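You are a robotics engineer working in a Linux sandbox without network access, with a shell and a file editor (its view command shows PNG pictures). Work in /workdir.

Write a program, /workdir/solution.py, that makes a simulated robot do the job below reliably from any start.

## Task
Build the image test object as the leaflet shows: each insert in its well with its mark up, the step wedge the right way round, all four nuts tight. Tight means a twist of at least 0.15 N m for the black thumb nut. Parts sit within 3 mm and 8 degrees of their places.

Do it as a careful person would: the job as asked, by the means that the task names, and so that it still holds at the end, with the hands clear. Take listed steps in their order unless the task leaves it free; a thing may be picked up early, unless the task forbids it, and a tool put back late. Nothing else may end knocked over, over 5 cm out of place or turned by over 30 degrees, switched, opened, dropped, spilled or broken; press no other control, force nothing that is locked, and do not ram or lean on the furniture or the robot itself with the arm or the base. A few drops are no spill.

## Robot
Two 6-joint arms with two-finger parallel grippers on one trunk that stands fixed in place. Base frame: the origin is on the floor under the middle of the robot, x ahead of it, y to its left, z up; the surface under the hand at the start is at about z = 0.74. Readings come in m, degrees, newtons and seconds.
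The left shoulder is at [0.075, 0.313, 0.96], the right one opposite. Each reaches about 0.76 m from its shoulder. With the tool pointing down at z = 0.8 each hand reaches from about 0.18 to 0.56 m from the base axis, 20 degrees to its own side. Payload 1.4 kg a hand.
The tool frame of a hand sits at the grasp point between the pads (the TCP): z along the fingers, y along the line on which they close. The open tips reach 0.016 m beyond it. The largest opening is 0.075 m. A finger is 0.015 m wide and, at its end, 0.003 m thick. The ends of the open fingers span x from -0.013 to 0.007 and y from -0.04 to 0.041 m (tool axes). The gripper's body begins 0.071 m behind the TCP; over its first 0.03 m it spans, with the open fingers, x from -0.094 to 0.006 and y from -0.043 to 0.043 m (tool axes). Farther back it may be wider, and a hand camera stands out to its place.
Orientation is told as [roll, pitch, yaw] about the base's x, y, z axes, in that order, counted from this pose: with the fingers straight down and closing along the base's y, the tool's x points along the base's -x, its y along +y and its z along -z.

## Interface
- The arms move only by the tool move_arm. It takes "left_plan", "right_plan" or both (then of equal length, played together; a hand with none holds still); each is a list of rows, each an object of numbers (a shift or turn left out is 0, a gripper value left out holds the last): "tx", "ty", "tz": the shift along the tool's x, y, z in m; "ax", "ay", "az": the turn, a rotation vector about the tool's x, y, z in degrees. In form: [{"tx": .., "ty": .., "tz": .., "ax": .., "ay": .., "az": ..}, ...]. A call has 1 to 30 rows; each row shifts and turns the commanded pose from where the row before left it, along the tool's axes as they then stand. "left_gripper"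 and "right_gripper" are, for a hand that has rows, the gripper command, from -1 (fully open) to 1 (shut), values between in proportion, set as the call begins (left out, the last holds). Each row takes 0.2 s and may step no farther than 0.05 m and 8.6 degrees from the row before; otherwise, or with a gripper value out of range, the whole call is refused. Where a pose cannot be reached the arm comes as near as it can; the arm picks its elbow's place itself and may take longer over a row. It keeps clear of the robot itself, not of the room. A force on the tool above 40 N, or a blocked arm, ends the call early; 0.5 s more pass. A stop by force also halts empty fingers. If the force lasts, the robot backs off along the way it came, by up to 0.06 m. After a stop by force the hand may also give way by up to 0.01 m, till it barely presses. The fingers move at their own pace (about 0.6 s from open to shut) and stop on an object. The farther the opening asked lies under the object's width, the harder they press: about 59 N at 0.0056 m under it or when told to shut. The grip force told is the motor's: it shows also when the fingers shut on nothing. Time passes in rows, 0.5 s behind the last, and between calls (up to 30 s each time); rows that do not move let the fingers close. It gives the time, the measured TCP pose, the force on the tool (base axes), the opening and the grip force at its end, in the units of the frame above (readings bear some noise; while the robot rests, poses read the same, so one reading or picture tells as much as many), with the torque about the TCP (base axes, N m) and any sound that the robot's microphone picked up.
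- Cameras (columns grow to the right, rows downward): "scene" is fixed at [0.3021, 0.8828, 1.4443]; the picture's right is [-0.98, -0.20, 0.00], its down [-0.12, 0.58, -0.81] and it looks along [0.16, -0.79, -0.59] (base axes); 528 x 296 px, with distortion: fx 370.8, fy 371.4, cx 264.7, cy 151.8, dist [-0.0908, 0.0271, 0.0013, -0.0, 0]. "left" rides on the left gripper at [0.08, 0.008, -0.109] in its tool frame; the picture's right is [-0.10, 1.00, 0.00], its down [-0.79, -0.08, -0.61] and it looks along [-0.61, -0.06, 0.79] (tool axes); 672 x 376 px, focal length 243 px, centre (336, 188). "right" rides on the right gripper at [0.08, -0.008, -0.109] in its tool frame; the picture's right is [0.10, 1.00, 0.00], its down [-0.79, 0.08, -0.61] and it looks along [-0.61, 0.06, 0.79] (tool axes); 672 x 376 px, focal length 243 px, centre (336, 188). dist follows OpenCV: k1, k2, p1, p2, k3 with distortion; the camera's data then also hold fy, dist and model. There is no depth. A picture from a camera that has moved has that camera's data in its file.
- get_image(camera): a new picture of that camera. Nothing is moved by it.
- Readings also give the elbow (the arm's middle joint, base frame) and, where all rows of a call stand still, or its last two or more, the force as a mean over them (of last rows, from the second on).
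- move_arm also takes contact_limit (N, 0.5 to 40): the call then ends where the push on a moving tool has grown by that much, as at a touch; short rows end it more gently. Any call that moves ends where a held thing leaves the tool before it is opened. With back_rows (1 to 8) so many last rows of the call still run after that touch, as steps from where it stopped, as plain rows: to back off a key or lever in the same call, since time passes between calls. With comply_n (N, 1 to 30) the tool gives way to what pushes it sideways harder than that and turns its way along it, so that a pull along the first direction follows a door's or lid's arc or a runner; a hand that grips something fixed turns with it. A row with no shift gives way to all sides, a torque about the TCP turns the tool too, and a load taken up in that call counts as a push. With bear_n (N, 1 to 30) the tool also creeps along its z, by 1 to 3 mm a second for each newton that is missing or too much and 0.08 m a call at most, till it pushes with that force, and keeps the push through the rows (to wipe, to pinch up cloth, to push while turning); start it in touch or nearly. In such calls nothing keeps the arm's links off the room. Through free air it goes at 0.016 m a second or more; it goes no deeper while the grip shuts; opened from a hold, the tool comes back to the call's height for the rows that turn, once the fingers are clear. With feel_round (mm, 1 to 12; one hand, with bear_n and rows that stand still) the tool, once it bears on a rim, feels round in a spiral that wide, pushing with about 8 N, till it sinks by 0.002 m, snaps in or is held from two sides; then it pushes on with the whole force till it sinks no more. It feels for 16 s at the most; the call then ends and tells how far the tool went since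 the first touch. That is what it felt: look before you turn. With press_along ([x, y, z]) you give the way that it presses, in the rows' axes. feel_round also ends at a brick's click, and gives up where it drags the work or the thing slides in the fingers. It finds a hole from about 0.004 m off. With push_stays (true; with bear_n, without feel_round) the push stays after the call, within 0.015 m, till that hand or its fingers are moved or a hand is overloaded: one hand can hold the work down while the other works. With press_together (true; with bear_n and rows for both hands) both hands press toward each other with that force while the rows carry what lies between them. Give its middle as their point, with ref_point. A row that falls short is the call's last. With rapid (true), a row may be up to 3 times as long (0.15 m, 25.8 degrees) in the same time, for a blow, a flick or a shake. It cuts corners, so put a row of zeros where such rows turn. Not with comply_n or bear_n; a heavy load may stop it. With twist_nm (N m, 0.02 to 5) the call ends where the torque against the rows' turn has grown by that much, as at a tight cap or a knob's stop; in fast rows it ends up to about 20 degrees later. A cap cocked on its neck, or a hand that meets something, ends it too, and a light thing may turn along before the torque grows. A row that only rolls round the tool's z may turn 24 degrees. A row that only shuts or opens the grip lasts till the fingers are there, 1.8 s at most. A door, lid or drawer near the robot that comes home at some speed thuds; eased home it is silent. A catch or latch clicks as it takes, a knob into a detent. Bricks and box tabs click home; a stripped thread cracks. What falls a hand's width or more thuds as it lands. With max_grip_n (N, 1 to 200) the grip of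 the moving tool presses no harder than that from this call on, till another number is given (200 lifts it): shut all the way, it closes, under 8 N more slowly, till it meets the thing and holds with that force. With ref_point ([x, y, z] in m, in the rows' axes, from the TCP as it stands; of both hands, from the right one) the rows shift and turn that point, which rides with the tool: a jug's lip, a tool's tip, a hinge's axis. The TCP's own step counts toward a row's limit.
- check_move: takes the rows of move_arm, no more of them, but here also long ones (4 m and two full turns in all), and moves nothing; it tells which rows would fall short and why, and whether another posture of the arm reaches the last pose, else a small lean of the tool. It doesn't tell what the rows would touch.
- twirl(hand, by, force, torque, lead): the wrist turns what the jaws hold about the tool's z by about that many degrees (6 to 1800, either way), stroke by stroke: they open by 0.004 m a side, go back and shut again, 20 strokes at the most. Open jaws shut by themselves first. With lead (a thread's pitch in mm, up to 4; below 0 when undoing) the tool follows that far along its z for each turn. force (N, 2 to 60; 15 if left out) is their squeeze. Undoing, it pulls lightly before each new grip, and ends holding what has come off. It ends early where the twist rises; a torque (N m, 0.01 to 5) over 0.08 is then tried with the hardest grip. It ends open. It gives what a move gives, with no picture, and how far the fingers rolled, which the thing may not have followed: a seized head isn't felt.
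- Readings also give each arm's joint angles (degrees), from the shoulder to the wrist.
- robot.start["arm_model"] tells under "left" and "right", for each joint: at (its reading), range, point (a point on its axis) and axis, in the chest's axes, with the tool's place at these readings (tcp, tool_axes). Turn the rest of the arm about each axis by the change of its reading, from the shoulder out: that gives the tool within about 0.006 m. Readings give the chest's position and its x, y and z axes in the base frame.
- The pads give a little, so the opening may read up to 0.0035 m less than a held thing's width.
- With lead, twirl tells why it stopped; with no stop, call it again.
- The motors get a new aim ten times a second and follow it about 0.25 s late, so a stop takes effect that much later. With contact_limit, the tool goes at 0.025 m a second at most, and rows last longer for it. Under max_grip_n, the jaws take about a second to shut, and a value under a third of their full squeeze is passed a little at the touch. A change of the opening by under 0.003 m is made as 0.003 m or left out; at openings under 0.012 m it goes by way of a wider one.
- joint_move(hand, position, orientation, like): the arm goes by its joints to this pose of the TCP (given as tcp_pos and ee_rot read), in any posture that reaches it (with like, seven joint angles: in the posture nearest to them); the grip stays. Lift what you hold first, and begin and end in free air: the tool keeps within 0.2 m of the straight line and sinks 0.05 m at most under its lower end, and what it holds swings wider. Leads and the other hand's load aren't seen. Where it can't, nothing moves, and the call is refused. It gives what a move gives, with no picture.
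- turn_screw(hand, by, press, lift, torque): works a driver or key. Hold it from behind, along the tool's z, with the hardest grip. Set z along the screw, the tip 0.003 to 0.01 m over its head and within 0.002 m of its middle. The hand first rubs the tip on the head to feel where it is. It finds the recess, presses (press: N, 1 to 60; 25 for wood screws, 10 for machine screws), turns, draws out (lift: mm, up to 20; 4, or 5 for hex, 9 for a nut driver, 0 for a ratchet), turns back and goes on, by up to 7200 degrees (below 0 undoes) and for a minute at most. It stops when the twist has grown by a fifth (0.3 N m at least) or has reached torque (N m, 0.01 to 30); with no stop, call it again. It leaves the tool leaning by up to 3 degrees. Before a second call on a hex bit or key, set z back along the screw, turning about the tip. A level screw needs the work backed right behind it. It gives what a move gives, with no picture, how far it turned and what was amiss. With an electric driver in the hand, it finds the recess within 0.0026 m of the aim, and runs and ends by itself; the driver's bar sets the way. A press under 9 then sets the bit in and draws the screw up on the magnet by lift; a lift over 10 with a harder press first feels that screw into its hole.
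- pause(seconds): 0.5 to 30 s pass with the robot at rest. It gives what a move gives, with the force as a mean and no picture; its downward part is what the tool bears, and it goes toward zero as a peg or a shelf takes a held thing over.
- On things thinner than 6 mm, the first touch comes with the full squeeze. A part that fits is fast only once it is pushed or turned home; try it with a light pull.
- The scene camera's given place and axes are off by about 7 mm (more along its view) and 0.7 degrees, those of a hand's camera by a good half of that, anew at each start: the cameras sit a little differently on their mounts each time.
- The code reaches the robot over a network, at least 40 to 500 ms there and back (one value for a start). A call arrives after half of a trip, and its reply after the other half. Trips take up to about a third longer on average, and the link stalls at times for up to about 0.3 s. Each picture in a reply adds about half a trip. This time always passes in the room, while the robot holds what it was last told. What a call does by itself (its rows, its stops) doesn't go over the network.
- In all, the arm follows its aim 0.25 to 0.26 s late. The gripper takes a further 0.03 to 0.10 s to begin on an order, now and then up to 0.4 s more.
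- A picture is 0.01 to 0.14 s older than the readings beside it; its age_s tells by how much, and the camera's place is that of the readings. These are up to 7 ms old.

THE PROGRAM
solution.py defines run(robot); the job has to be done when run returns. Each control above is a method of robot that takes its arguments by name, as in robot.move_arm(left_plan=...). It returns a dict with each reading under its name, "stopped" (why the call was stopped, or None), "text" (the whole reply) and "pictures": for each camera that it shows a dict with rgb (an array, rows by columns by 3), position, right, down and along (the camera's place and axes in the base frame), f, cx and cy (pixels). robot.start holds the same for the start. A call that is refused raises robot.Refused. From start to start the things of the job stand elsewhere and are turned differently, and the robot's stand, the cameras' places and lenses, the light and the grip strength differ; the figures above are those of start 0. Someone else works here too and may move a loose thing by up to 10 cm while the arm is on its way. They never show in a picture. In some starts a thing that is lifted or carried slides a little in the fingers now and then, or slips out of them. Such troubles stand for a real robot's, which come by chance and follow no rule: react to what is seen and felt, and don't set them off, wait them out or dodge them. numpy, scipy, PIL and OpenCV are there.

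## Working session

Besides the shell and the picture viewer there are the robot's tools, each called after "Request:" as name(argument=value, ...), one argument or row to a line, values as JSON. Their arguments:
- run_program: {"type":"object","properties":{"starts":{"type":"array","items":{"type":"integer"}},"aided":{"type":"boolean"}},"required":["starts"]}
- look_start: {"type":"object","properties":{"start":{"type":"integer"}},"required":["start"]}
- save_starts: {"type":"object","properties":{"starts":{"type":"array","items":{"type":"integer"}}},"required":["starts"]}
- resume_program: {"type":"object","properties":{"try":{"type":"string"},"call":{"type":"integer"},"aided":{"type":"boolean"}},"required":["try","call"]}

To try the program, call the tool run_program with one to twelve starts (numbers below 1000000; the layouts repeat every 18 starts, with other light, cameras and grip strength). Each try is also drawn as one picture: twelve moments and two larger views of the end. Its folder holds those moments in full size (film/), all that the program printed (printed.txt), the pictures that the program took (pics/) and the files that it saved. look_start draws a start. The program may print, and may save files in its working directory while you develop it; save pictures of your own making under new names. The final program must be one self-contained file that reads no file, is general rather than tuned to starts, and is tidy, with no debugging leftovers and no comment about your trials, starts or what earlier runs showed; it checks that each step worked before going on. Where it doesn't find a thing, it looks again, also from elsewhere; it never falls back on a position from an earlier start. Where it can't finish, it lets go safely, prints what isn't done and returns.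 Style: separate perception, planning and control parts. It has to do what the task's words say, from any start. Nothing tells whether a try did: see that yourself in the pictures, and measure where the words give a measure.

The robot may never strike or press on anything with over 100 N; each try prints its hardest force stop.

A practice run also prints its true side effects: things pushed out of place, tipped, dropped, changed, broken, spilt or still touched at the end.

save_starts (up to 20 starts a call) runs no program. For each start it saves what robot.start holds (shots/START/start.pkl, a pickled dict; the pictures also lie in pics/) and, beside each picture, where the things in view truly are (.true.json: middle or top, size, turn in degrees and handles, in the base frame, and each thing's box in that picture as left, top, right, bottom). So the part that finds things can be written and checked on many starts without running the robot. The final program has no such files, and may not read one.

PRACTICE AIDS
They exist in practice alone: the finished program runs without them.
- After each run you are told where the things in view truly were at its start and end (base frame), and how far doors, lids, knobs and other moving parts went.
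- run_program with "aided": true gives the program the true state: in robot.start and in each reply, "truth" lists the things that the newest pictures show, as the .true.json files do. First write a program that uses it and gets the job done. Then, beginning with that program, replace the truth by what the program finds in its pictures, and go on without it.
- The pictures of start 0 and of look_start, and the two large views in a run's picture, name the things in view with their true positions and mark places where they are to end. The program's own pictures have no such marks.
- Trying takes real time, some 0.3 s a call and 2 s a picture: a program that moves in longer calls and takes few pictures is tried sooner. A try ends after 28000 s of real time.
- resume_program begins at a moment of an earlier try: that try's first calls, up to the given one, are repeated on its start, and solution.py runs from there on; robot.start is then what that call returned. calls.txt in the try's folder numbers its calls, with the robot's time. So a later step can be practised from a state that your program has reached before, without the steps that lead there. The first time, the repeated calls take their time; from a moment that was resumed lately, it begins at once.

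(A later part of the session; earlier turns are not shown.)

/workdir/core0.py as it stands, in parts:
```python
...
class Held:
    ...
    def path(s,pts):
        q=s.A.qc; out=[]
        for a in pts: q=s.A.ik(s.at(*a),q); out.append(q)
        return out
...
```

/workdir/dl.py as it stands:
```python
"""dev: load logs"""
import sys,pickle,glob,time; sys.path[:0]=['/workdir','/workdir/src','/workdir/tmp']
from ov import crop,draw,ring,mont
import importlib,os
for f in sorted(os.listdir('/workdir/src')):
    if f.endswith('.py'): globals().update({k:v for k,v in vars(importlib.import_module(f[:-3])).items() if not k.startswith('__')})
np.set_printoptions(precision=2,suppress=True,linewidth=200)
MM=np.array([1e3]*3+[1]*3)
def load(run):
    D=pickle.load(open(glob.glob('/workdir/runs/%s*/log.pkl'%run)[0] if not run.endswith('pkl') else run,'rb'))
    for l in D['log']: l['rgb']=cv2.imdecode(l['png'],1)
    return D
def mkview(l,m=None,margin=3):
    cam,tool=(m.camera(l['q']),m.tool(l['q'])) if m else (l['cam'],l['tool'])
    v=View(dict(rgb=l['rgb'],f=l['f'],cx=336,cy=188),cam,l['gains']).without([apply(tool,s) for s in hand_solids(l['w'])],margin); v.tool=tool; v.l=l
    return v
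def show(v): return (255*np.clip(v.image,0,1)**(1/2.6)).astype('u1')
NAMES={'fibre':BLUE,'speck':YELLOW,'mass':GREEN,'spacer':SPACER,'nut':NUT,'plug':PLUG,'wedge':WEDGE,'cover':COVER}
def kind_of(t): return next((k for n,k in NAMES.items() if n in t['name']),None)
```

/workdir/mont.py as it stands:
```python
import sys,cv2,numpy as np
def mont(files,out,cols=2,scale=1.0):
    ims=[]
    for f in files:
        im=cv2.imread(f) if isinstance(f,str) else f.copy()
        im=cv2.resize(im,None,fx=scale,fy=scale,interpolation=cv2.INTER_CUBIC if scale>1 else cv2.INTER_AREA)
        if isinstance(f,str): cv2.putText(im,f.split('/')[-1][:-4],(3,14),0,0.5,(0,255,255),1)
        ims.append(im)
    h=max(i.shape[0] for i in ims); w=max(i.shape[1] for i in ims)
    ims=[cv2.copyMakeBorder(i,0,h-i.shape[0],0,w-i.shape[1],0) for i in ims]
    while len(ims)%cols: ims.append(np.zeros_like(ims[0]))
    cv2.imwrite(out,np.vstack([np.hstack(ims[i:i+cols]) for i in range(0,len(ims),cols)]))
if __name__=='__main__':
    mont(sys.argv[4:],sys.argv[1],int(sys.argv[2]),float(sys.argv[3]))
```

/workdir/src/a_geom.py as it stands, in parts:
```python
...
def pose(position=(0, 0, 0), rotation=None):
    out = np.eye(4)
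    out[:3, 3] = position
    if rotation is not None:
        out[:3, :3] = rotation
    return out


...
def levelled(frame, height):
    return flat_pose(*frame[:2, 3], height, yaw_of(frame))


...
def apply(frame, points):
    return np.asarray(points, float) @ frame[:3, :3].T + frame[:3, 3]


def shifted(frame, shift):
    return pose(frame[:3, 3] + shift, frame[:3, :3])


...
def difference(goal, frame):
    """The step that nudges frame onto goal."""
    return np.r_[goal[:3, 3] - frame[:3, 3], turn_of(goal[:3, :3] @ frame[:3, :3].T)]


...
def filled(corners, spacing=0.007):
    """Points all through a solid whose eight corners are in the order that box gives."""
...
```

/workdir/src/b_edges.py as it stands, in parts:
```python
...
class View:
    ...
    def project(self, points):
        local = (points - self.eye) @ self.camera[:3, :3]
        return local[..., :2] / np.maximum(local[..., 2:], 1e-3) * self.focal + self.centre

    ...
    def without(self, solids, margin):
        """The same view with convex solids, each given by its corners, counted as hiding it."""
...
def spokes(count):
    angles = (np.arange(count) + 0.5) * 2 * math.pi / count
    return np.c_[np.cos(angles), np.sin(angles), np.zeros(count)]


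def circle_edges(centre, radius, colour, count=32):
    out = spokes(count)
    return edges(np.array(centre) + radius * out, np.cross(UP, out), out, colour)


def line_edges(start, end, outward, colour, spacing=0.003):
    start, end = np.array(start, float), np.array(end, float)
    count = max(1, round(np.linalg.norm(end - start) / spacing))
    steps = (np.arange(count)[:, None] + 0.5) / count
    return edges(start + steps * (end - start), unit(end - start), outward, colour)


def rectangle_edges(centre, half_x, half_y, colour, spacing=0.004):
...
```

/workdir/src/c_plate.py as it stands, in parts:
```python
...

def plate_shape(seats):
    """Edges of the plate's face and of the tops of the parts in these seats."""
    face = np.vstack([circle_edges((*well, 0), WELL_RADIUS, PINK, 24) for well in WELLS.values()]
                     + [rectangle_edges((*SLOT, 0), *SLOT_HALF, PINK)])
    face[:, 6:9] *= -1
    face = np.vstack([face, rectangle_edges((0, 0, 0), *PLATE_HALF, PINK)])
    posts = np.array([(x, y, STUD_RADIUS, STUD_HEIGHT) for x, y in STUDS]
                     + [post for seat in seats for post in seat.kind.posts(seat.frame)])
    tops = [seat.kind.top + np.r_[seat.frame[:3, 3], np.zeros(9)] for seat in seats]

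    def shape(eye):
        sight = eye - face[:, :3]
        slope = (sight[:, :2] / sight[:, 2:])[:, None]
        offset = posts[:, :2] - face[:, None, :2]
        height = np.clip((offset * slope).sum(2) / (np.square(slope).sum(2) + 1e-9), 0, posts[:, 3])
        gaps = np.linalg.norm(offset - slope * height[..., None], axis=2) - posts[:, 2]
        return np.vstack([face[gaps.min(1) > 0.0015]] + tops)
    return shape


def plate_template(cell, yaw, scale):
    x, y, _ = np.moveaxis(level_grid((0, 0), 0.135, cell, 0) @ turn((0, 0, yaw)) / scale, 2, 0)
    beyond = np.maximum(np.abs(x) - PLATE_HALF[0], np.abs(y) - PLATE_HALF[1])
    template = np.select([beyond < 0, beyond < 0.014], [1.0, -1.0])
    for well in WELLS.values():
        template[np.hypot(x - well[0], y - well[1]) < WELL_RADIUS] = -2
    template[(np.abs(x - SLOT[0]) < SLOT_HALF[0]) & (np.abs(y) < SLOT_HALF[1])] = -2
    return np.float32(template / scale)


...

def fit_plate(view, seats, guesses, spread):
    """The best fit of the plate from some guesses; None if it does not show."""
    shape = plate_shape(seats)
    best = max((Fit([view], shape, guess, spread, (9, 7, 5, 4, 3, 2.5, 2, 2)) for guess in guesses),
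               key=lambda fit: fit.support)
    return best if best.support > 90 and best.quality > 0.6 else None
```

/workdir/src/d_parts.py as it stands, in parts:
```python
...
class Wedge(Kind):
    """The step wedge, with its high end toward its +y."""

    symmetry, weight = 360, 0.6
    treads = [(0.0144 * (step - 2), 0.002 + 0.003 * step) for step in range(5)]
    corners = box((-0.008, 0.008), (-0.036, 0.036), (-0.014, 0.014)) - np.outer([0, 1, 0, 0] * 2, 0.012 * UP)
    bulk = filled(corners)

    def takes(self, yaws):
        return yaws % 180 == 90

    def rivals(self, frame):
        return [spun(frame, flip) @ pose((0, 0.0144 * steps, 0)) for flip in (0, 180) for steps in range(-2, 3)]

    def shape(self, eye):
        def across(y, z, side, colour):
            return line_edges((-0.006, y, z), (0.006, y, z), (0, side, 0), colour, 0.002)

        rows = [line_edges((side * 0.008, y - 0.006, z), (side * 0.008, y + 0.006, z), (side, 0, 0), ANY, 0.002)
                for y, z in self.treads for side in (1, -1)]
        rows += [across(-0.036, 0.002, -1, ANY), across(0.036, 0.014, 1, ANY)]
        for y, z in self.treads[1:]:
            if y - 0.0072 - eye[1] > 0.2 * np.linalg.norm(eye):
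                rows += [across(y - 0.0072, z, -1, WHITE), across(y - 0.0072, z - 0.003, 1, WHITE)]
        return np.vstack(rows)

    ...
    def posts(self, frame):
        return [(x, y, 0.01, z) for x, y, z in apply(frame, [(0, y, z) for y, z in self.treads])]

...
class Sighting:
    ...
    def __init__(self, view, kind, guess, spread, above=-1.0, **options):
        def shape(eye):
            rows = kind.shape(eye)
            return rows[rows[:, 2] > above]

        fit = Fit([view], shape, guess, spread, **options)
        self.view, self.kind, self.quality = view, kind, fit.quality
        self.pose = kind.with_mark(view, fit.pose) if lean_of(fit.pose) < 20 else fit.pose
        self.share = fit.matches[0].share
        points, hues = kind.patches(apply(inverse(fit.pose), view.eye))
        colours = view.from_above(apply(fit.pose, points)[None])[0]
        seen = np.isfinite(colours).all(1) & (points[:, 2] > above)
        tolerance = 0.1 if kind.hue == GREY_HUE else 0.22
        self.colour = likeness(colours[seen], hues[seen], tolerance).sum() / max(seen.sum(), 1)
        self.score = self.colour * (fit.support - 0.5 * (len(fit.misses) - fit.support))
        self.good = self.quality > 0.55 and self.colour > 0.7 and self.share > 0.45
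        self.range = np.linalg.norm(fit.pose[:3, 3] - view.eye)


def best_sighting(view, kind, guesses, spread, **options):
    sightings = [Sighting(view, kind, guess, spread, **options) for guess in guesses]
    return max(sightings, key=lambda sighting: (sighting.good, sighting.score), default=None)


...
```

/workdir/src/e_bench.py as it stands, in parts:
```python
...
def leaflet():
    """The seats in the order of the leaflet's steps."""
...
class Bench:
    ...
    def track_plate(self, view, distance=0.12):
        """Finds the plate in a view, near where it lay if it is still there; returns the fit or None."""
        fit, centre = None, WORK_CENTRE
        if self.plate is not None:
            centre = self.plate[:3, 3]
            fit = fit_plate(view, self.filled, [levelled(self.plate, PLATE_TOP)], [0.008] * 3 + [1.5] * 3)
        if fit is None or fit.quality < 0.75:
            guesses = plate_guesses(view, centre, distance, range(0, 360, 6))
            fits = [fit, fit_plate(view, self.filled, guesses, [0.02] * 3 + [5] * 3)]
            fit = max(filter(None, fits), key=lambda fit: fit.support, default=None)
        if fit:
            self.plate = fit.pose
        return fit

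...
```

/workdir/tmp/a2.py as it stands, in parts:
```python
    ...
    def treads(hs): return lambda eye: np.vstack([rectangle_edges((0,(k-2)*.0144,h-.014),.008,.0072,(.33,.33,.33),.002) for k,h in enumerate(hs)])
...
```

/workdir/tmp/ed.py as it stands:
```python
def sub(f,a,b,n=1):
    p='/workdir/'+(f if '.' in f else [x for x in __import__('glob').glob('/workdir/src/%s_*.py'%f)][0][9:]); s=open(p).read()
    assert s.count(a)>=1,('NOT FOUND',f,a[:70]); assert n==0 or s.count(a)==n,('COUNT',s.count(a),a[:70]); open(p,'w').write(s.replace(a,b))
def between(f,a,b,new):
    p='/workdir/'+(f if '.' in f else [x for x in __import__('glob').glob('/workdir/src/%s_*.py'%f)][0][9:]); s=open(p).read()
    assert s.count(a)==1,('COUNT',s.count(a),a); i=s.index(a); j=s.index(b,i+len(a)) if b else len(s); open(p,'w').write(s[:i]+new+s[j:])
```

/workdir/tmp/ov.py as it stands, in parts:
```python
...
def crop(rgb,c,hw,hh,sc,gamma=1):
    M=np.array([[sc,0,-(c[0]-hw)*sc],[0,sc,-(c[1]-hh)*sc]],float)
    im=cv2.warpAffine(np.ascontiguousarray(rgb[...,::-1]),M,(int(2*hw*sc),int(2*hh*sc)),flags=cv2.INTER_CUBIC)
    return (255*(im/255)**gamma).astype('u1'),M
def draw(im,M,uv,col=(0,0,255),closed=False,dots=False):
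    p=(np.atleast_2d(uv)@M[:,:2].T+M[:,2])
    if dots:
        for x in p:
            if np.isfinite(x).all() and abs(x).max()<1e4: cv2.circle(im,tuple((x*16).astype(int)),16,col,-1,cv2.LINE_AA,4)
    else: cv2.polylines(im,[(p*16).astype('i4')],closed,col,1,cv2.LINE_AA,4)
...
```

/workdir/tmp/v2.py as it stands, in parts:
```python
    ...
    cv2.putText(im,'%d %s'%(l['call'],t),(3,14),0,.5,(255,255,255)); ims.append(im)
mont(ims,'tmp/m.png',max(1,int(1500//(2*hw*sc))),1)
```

```bash
cd /workdir && ./lg 025 "plate|confirm|held|grasp|PRINT|TIGHT|THREAD" 130 | head -60; cat tmp/ov.py; cat > tmp/v3.py <<'E'
from dl import *
# v3 RUN cols scale calls: whole pictures
D=load(sys.argv[1]); ims=[]; sc=float(sys.argv[3])
for l in D['log']:
    if str(l['call']) in sys.argv[4:]:
        im=cv2.resize(l['rgb'][:,:,::-1].copy() if 0 else l['rgb'],None,fx=sc,fy=sc,interpolation=cv2.INTER_CUBIC); cv2.putText(im,'%d %s'%(l['call'],l['tag']),(3,14),0,.5,(255,255,0)); ims.append(im)
mont(ims,'tmp/m.png',int(sys.argv[2]),1)
E
./r v3 025 2 1.1 352 388 359 368 375 417
```

```text
== /workdir/runs/025_start0/dev.txt
[291 0s] grasp nut [48.6 -27.2 75.4] ('R', 0, False)
[293 598s] confirm nut True d [-0.1 4.3 -2.6 -0. -0. 0.] err [-6.6 16.3 0.7]
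[298 610s] held q0.84 c0.95 s0.55 d [1.5 -0.3 -1.6 -0. -0. 0.]
[298 610s] plate find_plate<put n149 q0.74 d[0.6 -0.8 -0.9 0.4 -0.8 -0.2] err[-9.3 15.9 -1.3 0.2 -0.3 1.]
[304 628s] THREADED True
[310 640s] plate find_plate<run_down n211 q0.72 d[-0.5 -0.2 -0.6 0. 0.4 -0.3] err[-8.8 16.7 -1.9 0.2 0.1 0.7]
[342 722s] TIGHT True [-0.08, 0.01, 0.14] strokes 10
[346 726s] plate check<tighten n190 q0.70 d[1.3 -0.9 0.1 -0.9 0.1 0.3] err[-8.5 15.8 -1.8 -0.7 0.2 1.]
[346 726s] grasp nut [53.8 -27.2 75.4] ('R', 0, False)
[348 731s] confirm nut True d [7.4 6.7 -0.9 -0. -0. 0.] err None
[352 742s] held q0.56 c0.75 s0.53 d [0.3 -0.2 -2.1 -0. -1.5 0.]
[352 742s] plate find_plate<put None None 
[352 742s] PRINT Trying again: the pink plate was lost from sight.
[357 752s] grasp nut [33.5 -14.9 74.8] ('R', 0, False)
[359 758s] confirm nut False d [0. 0. 0. 0. 0. 0.] err None
[359 758s] PRINT Trying again: the nut is not where it was.
[366 769s] grasp nut [33.4 -14.9 74.8] ('R', 0, False)
[368 775s] confirm nut False d [0. 0. 0. 0. 0. 0.] err None
[368 775s] PRINT Trying again: the nut is not where it was.
[373 782s] grasp nut [33.3 -14.8 74.9] ('R', 0, False)
[375 786s] confirm nut False d [0. 0. 0. 0. 0. 0.] err None
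[375 786s] PRINT Trying again: the nut is not where it was.
[382 797s] grasp nut [33.5 -14.9 74.8] ('R', 0, False)
[384 802s] confirm nut True d [-2. 0.6 0.2 -0. -0. -0.] err None
[388 813s] held q0.62 c0.77 s0.57 d [1. -0.3 -0.9 -0. -1.3 -0.]
[388 813s] plate find_plate<put None None 
[388 813s] PRINT Trying again: the pink plate was lost from sight.
[393 824s] grasp nut [33.6 -14.5 74.9] ('R', 0, False)
[395 830s] confirm nut True d [-3.1 2. -1. -0. 0. 0.] err None
[399 840s] held q0.63 c0.81 s0.53 d [0.8 -0.2 -1.3 0. -1.4 0.]
[399 840s] plate find_plate<put None None 
[399 840s] PRINT Trying again: the pink plate was lost from sight.
[404 851s] grasp nut [33.6 -14.5 74.9] ('R', 0, False)
[406 857s] confirm nut True d [-1.5 -0.2 -1.1 0. -0. 0.] err None
[410 868s] held q0.67 c0.75 s0.58 d [1.3 -0.3 -0.9 -0. -1.3 0.]
[410 868s] plate find_plate<put None None 
[410 868s] PRINT Trying again: the pink plate was lost from sight.
[415 879s] grasp nut [33.5 -14.6 74.9] ('R', 0, False)
[417 885s] confirm nut False d [0. 0. 0. 0. 0. 0.] err None
[417 885s] PRINT Trying again: the nut is not where it was.
import sys; sys.path[:0]=['/workdir','/workdir/src']
import pickle,cv2,numpy as np
from a_geom import *
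from mont import mont
def proj(T,X): Y=apply(inverse(T),X); return Y[...,:2]/Y[...,2:]*243.3+[335.5,187.5]
def back(T,uv,z):
    r=np.c_[(np.atleast_2d(uv)-[335.5,187.5])/243.3,np.ones(len(np.atleast_2d(uv)))]@T[:3,:3].T; return T[:3,3]+r*((z-T[2,3])/r[:,2:])
def crop(rgb,c,hw,hh,sc,gamma=1):
    M=np.array([[sc,0,-(c[0]-hw)*sc],[0,sc,-(c[1]-hh)*sc]],float)
    im=cv2.warpAffine(np.ascontiguousarray(rgb[...,::-1]),M,(int(2*hw*sc),int(2*hh*sc)),flags=cv2.INTER_CUBIC)
    return (255*(im/255)**gamma).astype('u1'),M
def draw(im,M,uv,col=(0,0,255),closed=False,dots=False):
    p=(np.atleast_2d(uv)@M[:,:2].T+M[:,2])
    if dots:
        for x in p:
            if np.isfinite(x).all() and abs(x).max()<1e4: cv2.circle(im,tuple((x*16).astype(int)),16,col,-1,cv2.LINE_AA,4)
    else: cv2.polylines(im,[(p*16).astype('i4')],closed,col,1,cv2.LINE_AA,4)
def ring(c,r,n=48):
    a=np.arange(n)*2*np.pi/n; return np.array(c)+r*np.c_[np.cos(a),np.sin(a),0*a]
```

View /workdir/tmp/m.png

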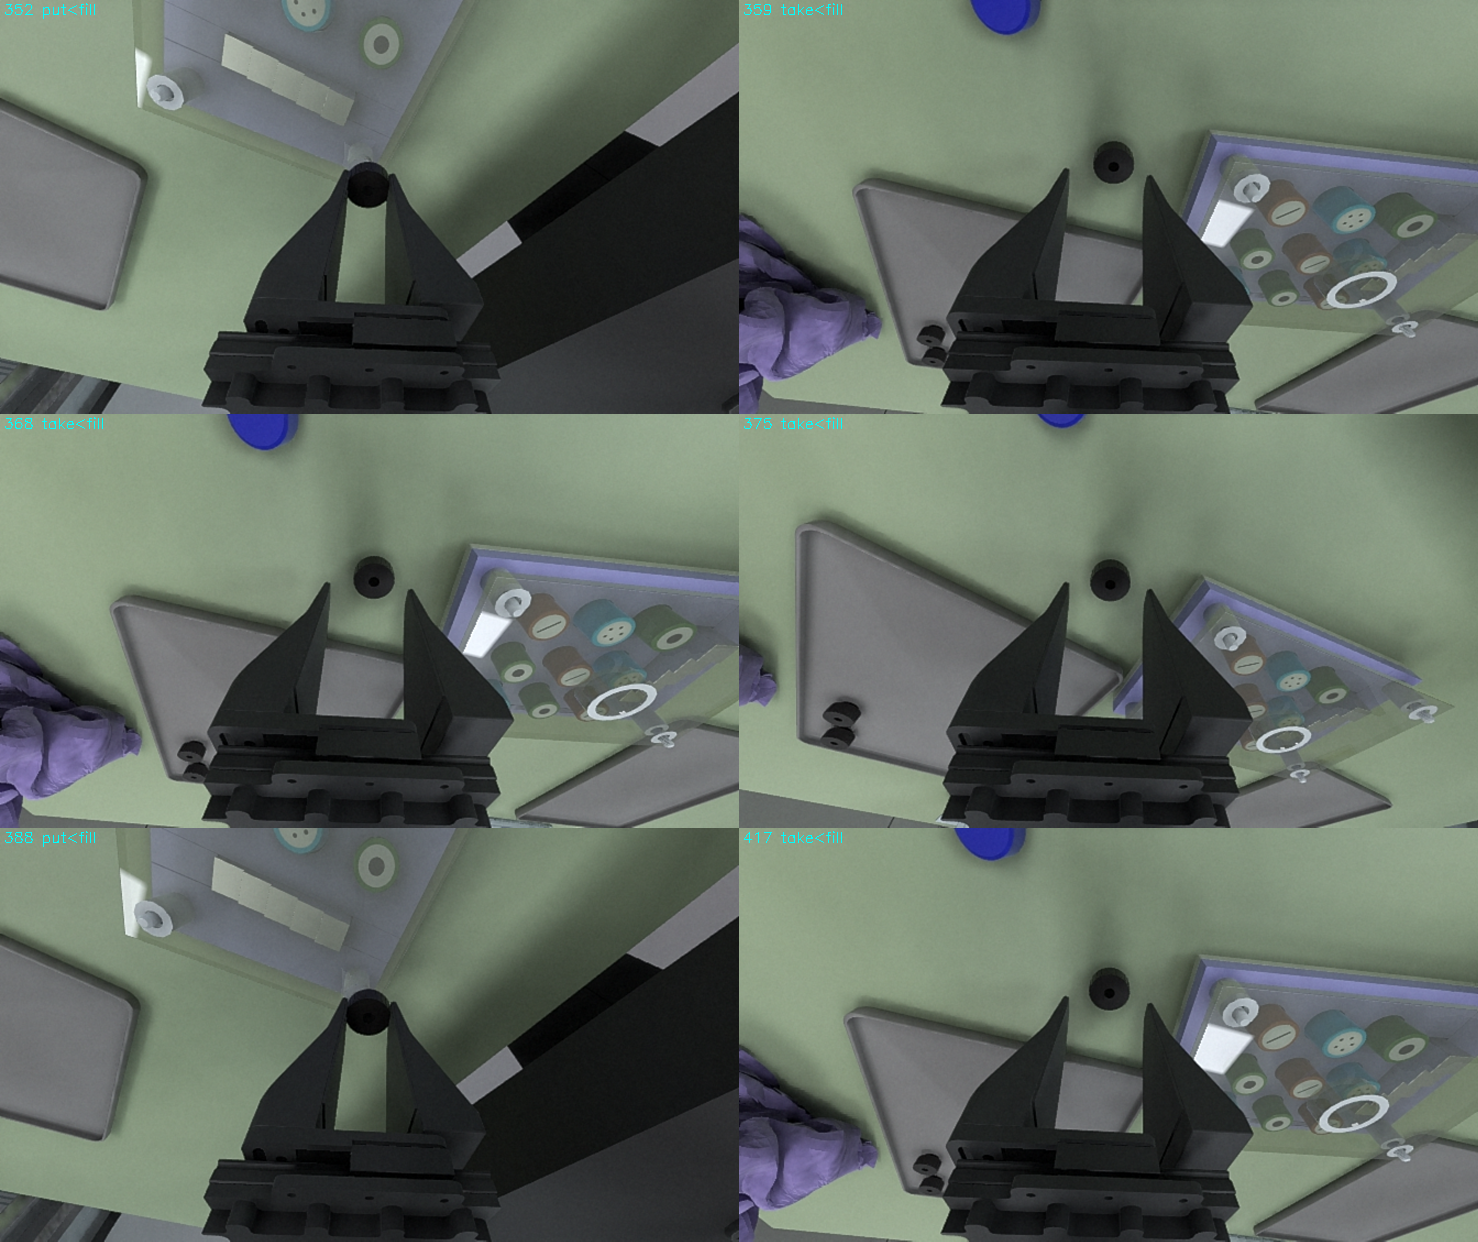

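```bash
cd /workdir && sed -i "s/l\['rgb'\]\[:,:,::-1\].copy() if 0 else l\['rgb'\]/l['rgb'][:,:,::-1].copy()/" tmp/v3.py && cat > tmp/n1.py <<'E'
from dl import *
D=load('025'); ims=[]
for l in D['log']:
    if l['call'] in (293,348,359,368,384,298,352,310,355,357,361,363,365):
        v=mkview(l)
        if l['held']: P=l['tool']@l['grip']
        elif l['call']==310: P=l['fit']@leaflet()[15].frame@pose((0,0,.005))
        else:
            c=(.333,-.147,.747) if l['call']>352 else l['tool'][:3,3]*(1,1,0)+(0,0,.751)
            P=pose(c)
        s=best_sighting(v,NUT,[shifted(P,d) for d in np.vstack([np.zeros(3),.006*spokes(6)])],[.006,.006,.002,.3,.3,5])
        f=Fit([v],NUT.shape,s.pose,[.003,.003,.001,.3,.3,3]); m=f.matches[0]
        im,M=crop(show(v),v.project(f.pose[:3,3]),30,30,6,.55); uv=v.project(apply(f.pose,m.local))
        draw(im,M,uv[f.agree>.5],(0,255,0),dots=True); draw(im,M,uv[f.agree<=.5],(0,0,255),dots=True)
        cv2.putText(im,'%d q%.2f c%.2f z%.1f'%(l['call'],s.quality,s.colour,s.pose[2,3]*1e3),(3,14),0,.5,(0,0,0)); ims.append(im)
mont(ims,'tmp/m.png',4,1)
E
./r n1
```

```text
(no output)
```

View /workdir/tmp/m.png

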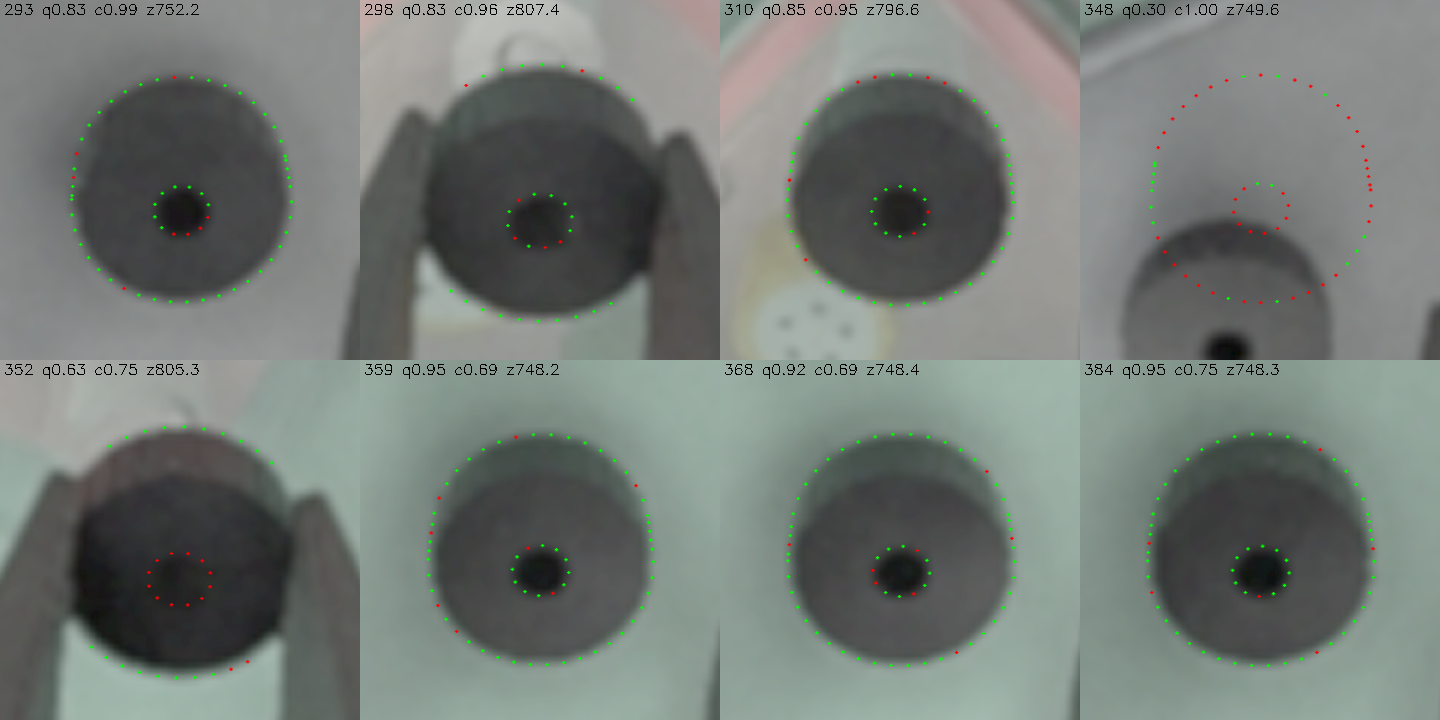

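```bash
cd /workdir && cat > tmp/n2.py <<'E'
from dl import *
D=load(sys.argv[1]); ims=[]; S=leaflet(); K={k.name:k for k in KINDS}
for l in D['log']:
    if str(l['call']) in sys.argv[2:]:
        v=mkview(l)
        if l['held'] and l['held']!='cover': v=v.without([apply(l['tool']@l['grip'],K[l['held']].corners)],2)
        sh=plate_shape([S[i] for i in l['filled']])
        f=Fit([v],sh,levelled(l['plate'],PLATE_TOP),[.003]*3+[.7]*3,(6,4,3,2.5,2,2)); m=f.matches[0]; uv=v.project(apply(f.pose,m.local))
        c=(uv.min(0)+uv.max(0))/2
        im,M=crop(show(v),c,165,110,2.2,1.2)
        draw(im,M,uv[f.agree>.5],(0,255,0),dots=True); draw(im,M,uv[f.agree<=.5],(0,0,255),dots=True)
        cv2.putText(im,'%d n%d q%.2f'%(l['call'],f.support,f.quality),(3,14),0,.5,(0,0,0)); ims.append(im)
        print(l['call'],difference(f.pose,levelled(l['plate'],PLATE_TOP))*MM,f.deviation*MM)
mont(ims,'tmp/m.png',2,1)
E
./r n2 025 298 310 346 352 359 375
```

```text
298 [ 0.62 -0.79 -1.29  0.21 -0.19 -0.15] [0.13 0.1  0.15 0.1  0.19 0.06]
310 [-0.53 -0.15 -1.88  0.28  0.06 -0.27] [0.14 0.11 0.19 0.15 0.14 0.07]
346 [ 1.3  -0.91 -1.82 -0.63  0.15  0.3 ] [0.09 0.13 0.17 0.14 0.13 0.07]
352 [-1.41  3.43  0.47  0.01  0.41  0.29] [0.07 0.07 0.31 0.18 0.13 0.06]
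359 [-0.74  0.15 -2.88 -0.26  0.22 -0.09] [0.07 0.16 0.11 0.05 0.08 0.05]
375 [-2.43  2.42 -3.11 -0.2   0.29  0.23] [0.07 0.25 0.16 0.06 0.08 0.05]
```

View /workdir/tmp/m.png

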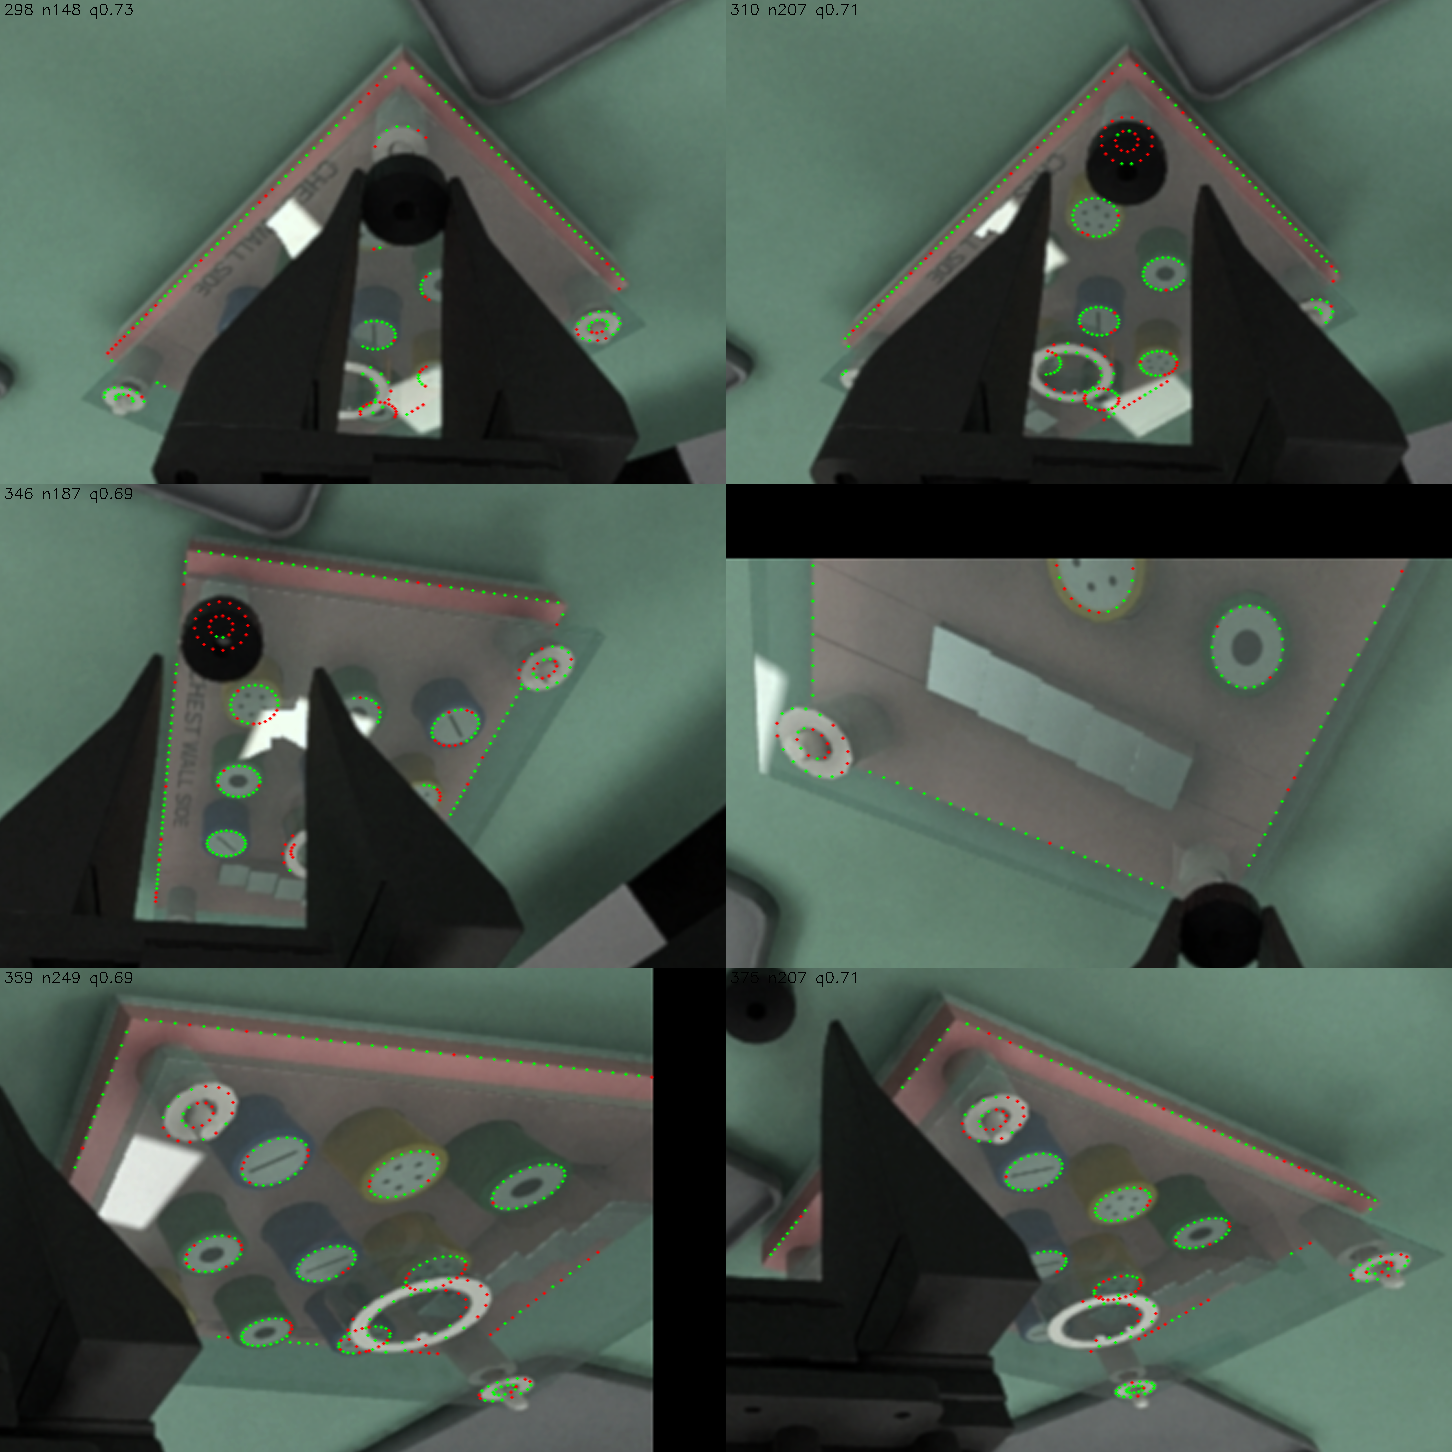

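```bash
cd /workdir && cat > tmp/e1.py <<'E'
import sys; sys.path.insert(0,'/workdir/tmp')
from ed import *
between('c','def plate_shape(seats):','def plate_template','''def plate_shape(seats):
    """Edges of the plate's face and of the tops of the parts in these seats."""
    hollows = np.vstack([circle_edges((*well, 0), WELL_RADIUS, PINK, 24) for well in WELLS.values()]
                        + [rectangle_edges((*SLOT, 0), *SLOT_HALF, PINK)])
    hollows[:, 6:9] *= -1
    inner = np.vstack([hollows] + [seat.kind.top + np.r_[seat.frame[:3, 3], np.zeros(9)] for seat in seats])
    rim = rectangle_edges((0, 0, 0), *PLATE_HALF, PINK)
    posts = np.array([(x, y, STUD_RADIUS, STUD_HEIGHT) for x, y in STUDS]
                     + [post for seat in seats for post in seat.kind.posts(seat.frame)])

    def shape(eye):
        sight = eye - rim[:, :3]
        side = (sight * rim[:, 6:9]).sum(1) / np.square(sight).sum(1)
        rows = np.vstack([inner, rim[(side < 0.15) | (side > 1.3)]])
        sight = eye - rows[:, :3]
        slope = (sight[:, :2] / sight[:, 2:])[:, None]
        offset, rise = posts[:, :2] - rows[:, None, :2], posts[:, 3] - rows[:, 2:3]
        height = np.clip((offset * slope).sum(2) / (np.square(slope).sum(2) + 1e-9), 0, rise)
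        gaps = np.linalg.norm(offset - slope * height[..., None], axis=2) - posts[:, 2]
        return rows[((gaps > 0.0015) | (rise < 0.002)).all(1)]
    return shape


''')
sub('c','"""Edges of the plate\'s face and of the tops of the parts in these seats."""','''"""Edges of the plate's face and of the tops of the parts in these seats.

    Left out are those that something hides, and the rim where the side under it shows as a sliver.
    """''')
sub('c','def fit_plate(view, seats, guesses, spread):','def fit_plate(view, seats, guesses, spread, least):')
sub('c','None if it does not show."""\n    shape','None if fewer than so many edge points show."""\n    shape')
sub('c','best.support > 90 and','best.support > least and')
sub('e','[0.008] * 3 + [1.5] * 3)','[0.006] * 3 + [1.0] * 3, 50)')
sub('e','[0.02] * 3 + [5] * 3)','[0.02] * 3 + [5] * 3, 90)')
sub('e','if fit is None or fit.quality < 0.75:','if fit is None or fit.quality < 0.7:')
sub('d','''    bulk = filled(corners)

    def takes(self, yaws):
        return yaws % 180''','''    bulk = filled(corners)
    top = np.vstack([line_edges((side * 0.008, y - 0.006, z), (side * 0.008, y + 0.006, z), (side, 0, 0), ANY, 0.002)
                     for (y, z), side in itertools.product(treads, (1, -1))])

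    def takes(self, yaws):
        return yaws % 180''')
between('d','        rows = [line_edges((side * 0.008','        for y, z in self.treads[1:]','''        rows = [self.top, across(-0.036, 0.002, -1, ANY), across(0.036, 0.014, 1, ANY)]
''')
sub('d','''        return [(x, y, 0.01, z) for x, y, z in apply(frame, [(0, y, z) for y, z in self.treads])]''','''        return [(x, y, 0.008, z) for x, y, z in apply(frame, [(0, y, z) for y, z in self.treads])]''')
sub('d','tolerance = 0.1 if kind.hue == GREY_HUE else 0.22','tolerance = 0.1 if kind.hue == GREY_HUE and kind is not NUT else 0.22')
E
python3 tmp/e1.py && ./r n2 025 298 310 346 352 359 375; ./lg 023 "plate f|plate c" 130 | tail -24
```

```text
298 [ 0.44 -0.45 -1.41  0.15 -0.18 -0.14] [0.29 0.19 0.22 0.14 0.24 0.11]
310 [ 0.12 -0.64 -1.3   0.14 -0.18 -0.21] [0.39 0.31 0.43 0.2  0.18 0.11]
346 [ 1.3  -0.81 -1.83 -0.49  0.26  0.29] [0.1  0.14 0.16 0.09 0.12 0.07]
352 [-1.59  3.25  0.21  0.36  0.46  0.15] [0.07 0.07 0.27 0.16 0.13 0.07]
359 [-0.56  0.1  -2.94 -0.36  0.07 -0.22] [0.09 0.18 0.12 0.06 0.08 0.06]
375 [-2.23  2.29 -3.09 -0.38  0.02  0.11] [0.13 0.29 0.19 0.08 0.13 0.08]
== /workdir/runs/023_start0/dev.txt
[200 407s] plate find_plate<put n285 q0.80 d[0.1 1.2 0.7 0.3 0.2 0.] err[-9. 17.6 -0.3 -0. 0.2 0.9]
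[206 416s] plate check n255 q0.77 d[0. -0.1 -0.4 0. -0. -0.] err[-8.9 17.5 -0.7 0. 0.1 0.9]
[213 433s] plate find_plate<put n245 q0.82 d[0.8 -1.5 1.3 0.3 -0.1 0.] err[-8.2 16. 0.6 0.3 -0. 0.9]
[220 444s] plate check n234 q0.75 d[-0.9 0.6 -1.5 0.2 0.2 -0.] err[-9. 16.6 -0.8 0.5 0.2 0.9]
[227 462s] plate find_plate<put n110 q0.87 d[0.1 0.5 -0.4 -0.1 -0.7 0.1] err[-8.9 17.1 -1.3 0.4 -0.4 1.]
[233 476s] plate find_plate<put n113 q0.88 d[-0.3 -0.2 -0.5 -0.1 0.1 -0.] err[-9.2 16.9 -1.8 0.3 -0.3 1.]
[240 487s] plate check n104 q0.90 d[0.7 0.5 0.3 -0.2 -0. 0.1] err[-8.5 17.4 -1.5 0.1 -0.4 1.1]
[246 503s] plate find_plate<put n118 q0.76 d[0.3 -1.3 3.5 0.3 0.5 -0.3] err[-8.2 16.1 1.9 0.4 0.1 0.8]
[253 514s] plate check n121 q0.78 d[-0. 0.9 -0.8 0.1 0.2 0.1] err[-8.2 17. 1.1 0.5 0.3 0.9]
[259 530s] plate find_plate<put n242 q0.81 d[-0.4 0.5 -2.1 -0.3 0.1 0.1] err[-8.6 17.5 -1. 0.1 0.4 1.]
[266 541s] plate check n222 q0.84 d[-0.4 0. -0. -0. 0.3 -0.1] err[-9. 17.5 -1. 0.1 0.6 0.9]
[284 582s] plate find_plate<put n213 q0.71 d[-0.9 -0.4 -0.4 -0. 0.4 0.1] err[-9.9 16.1 -0.4 -0. 0.4 1.]
[291 593s] plate check n289 q0.72 d[-0. 0.5 0. -0.1 0.1 0.1] err[-9.9 16.7 -0.4 -0.2 0.5 1.1]
```

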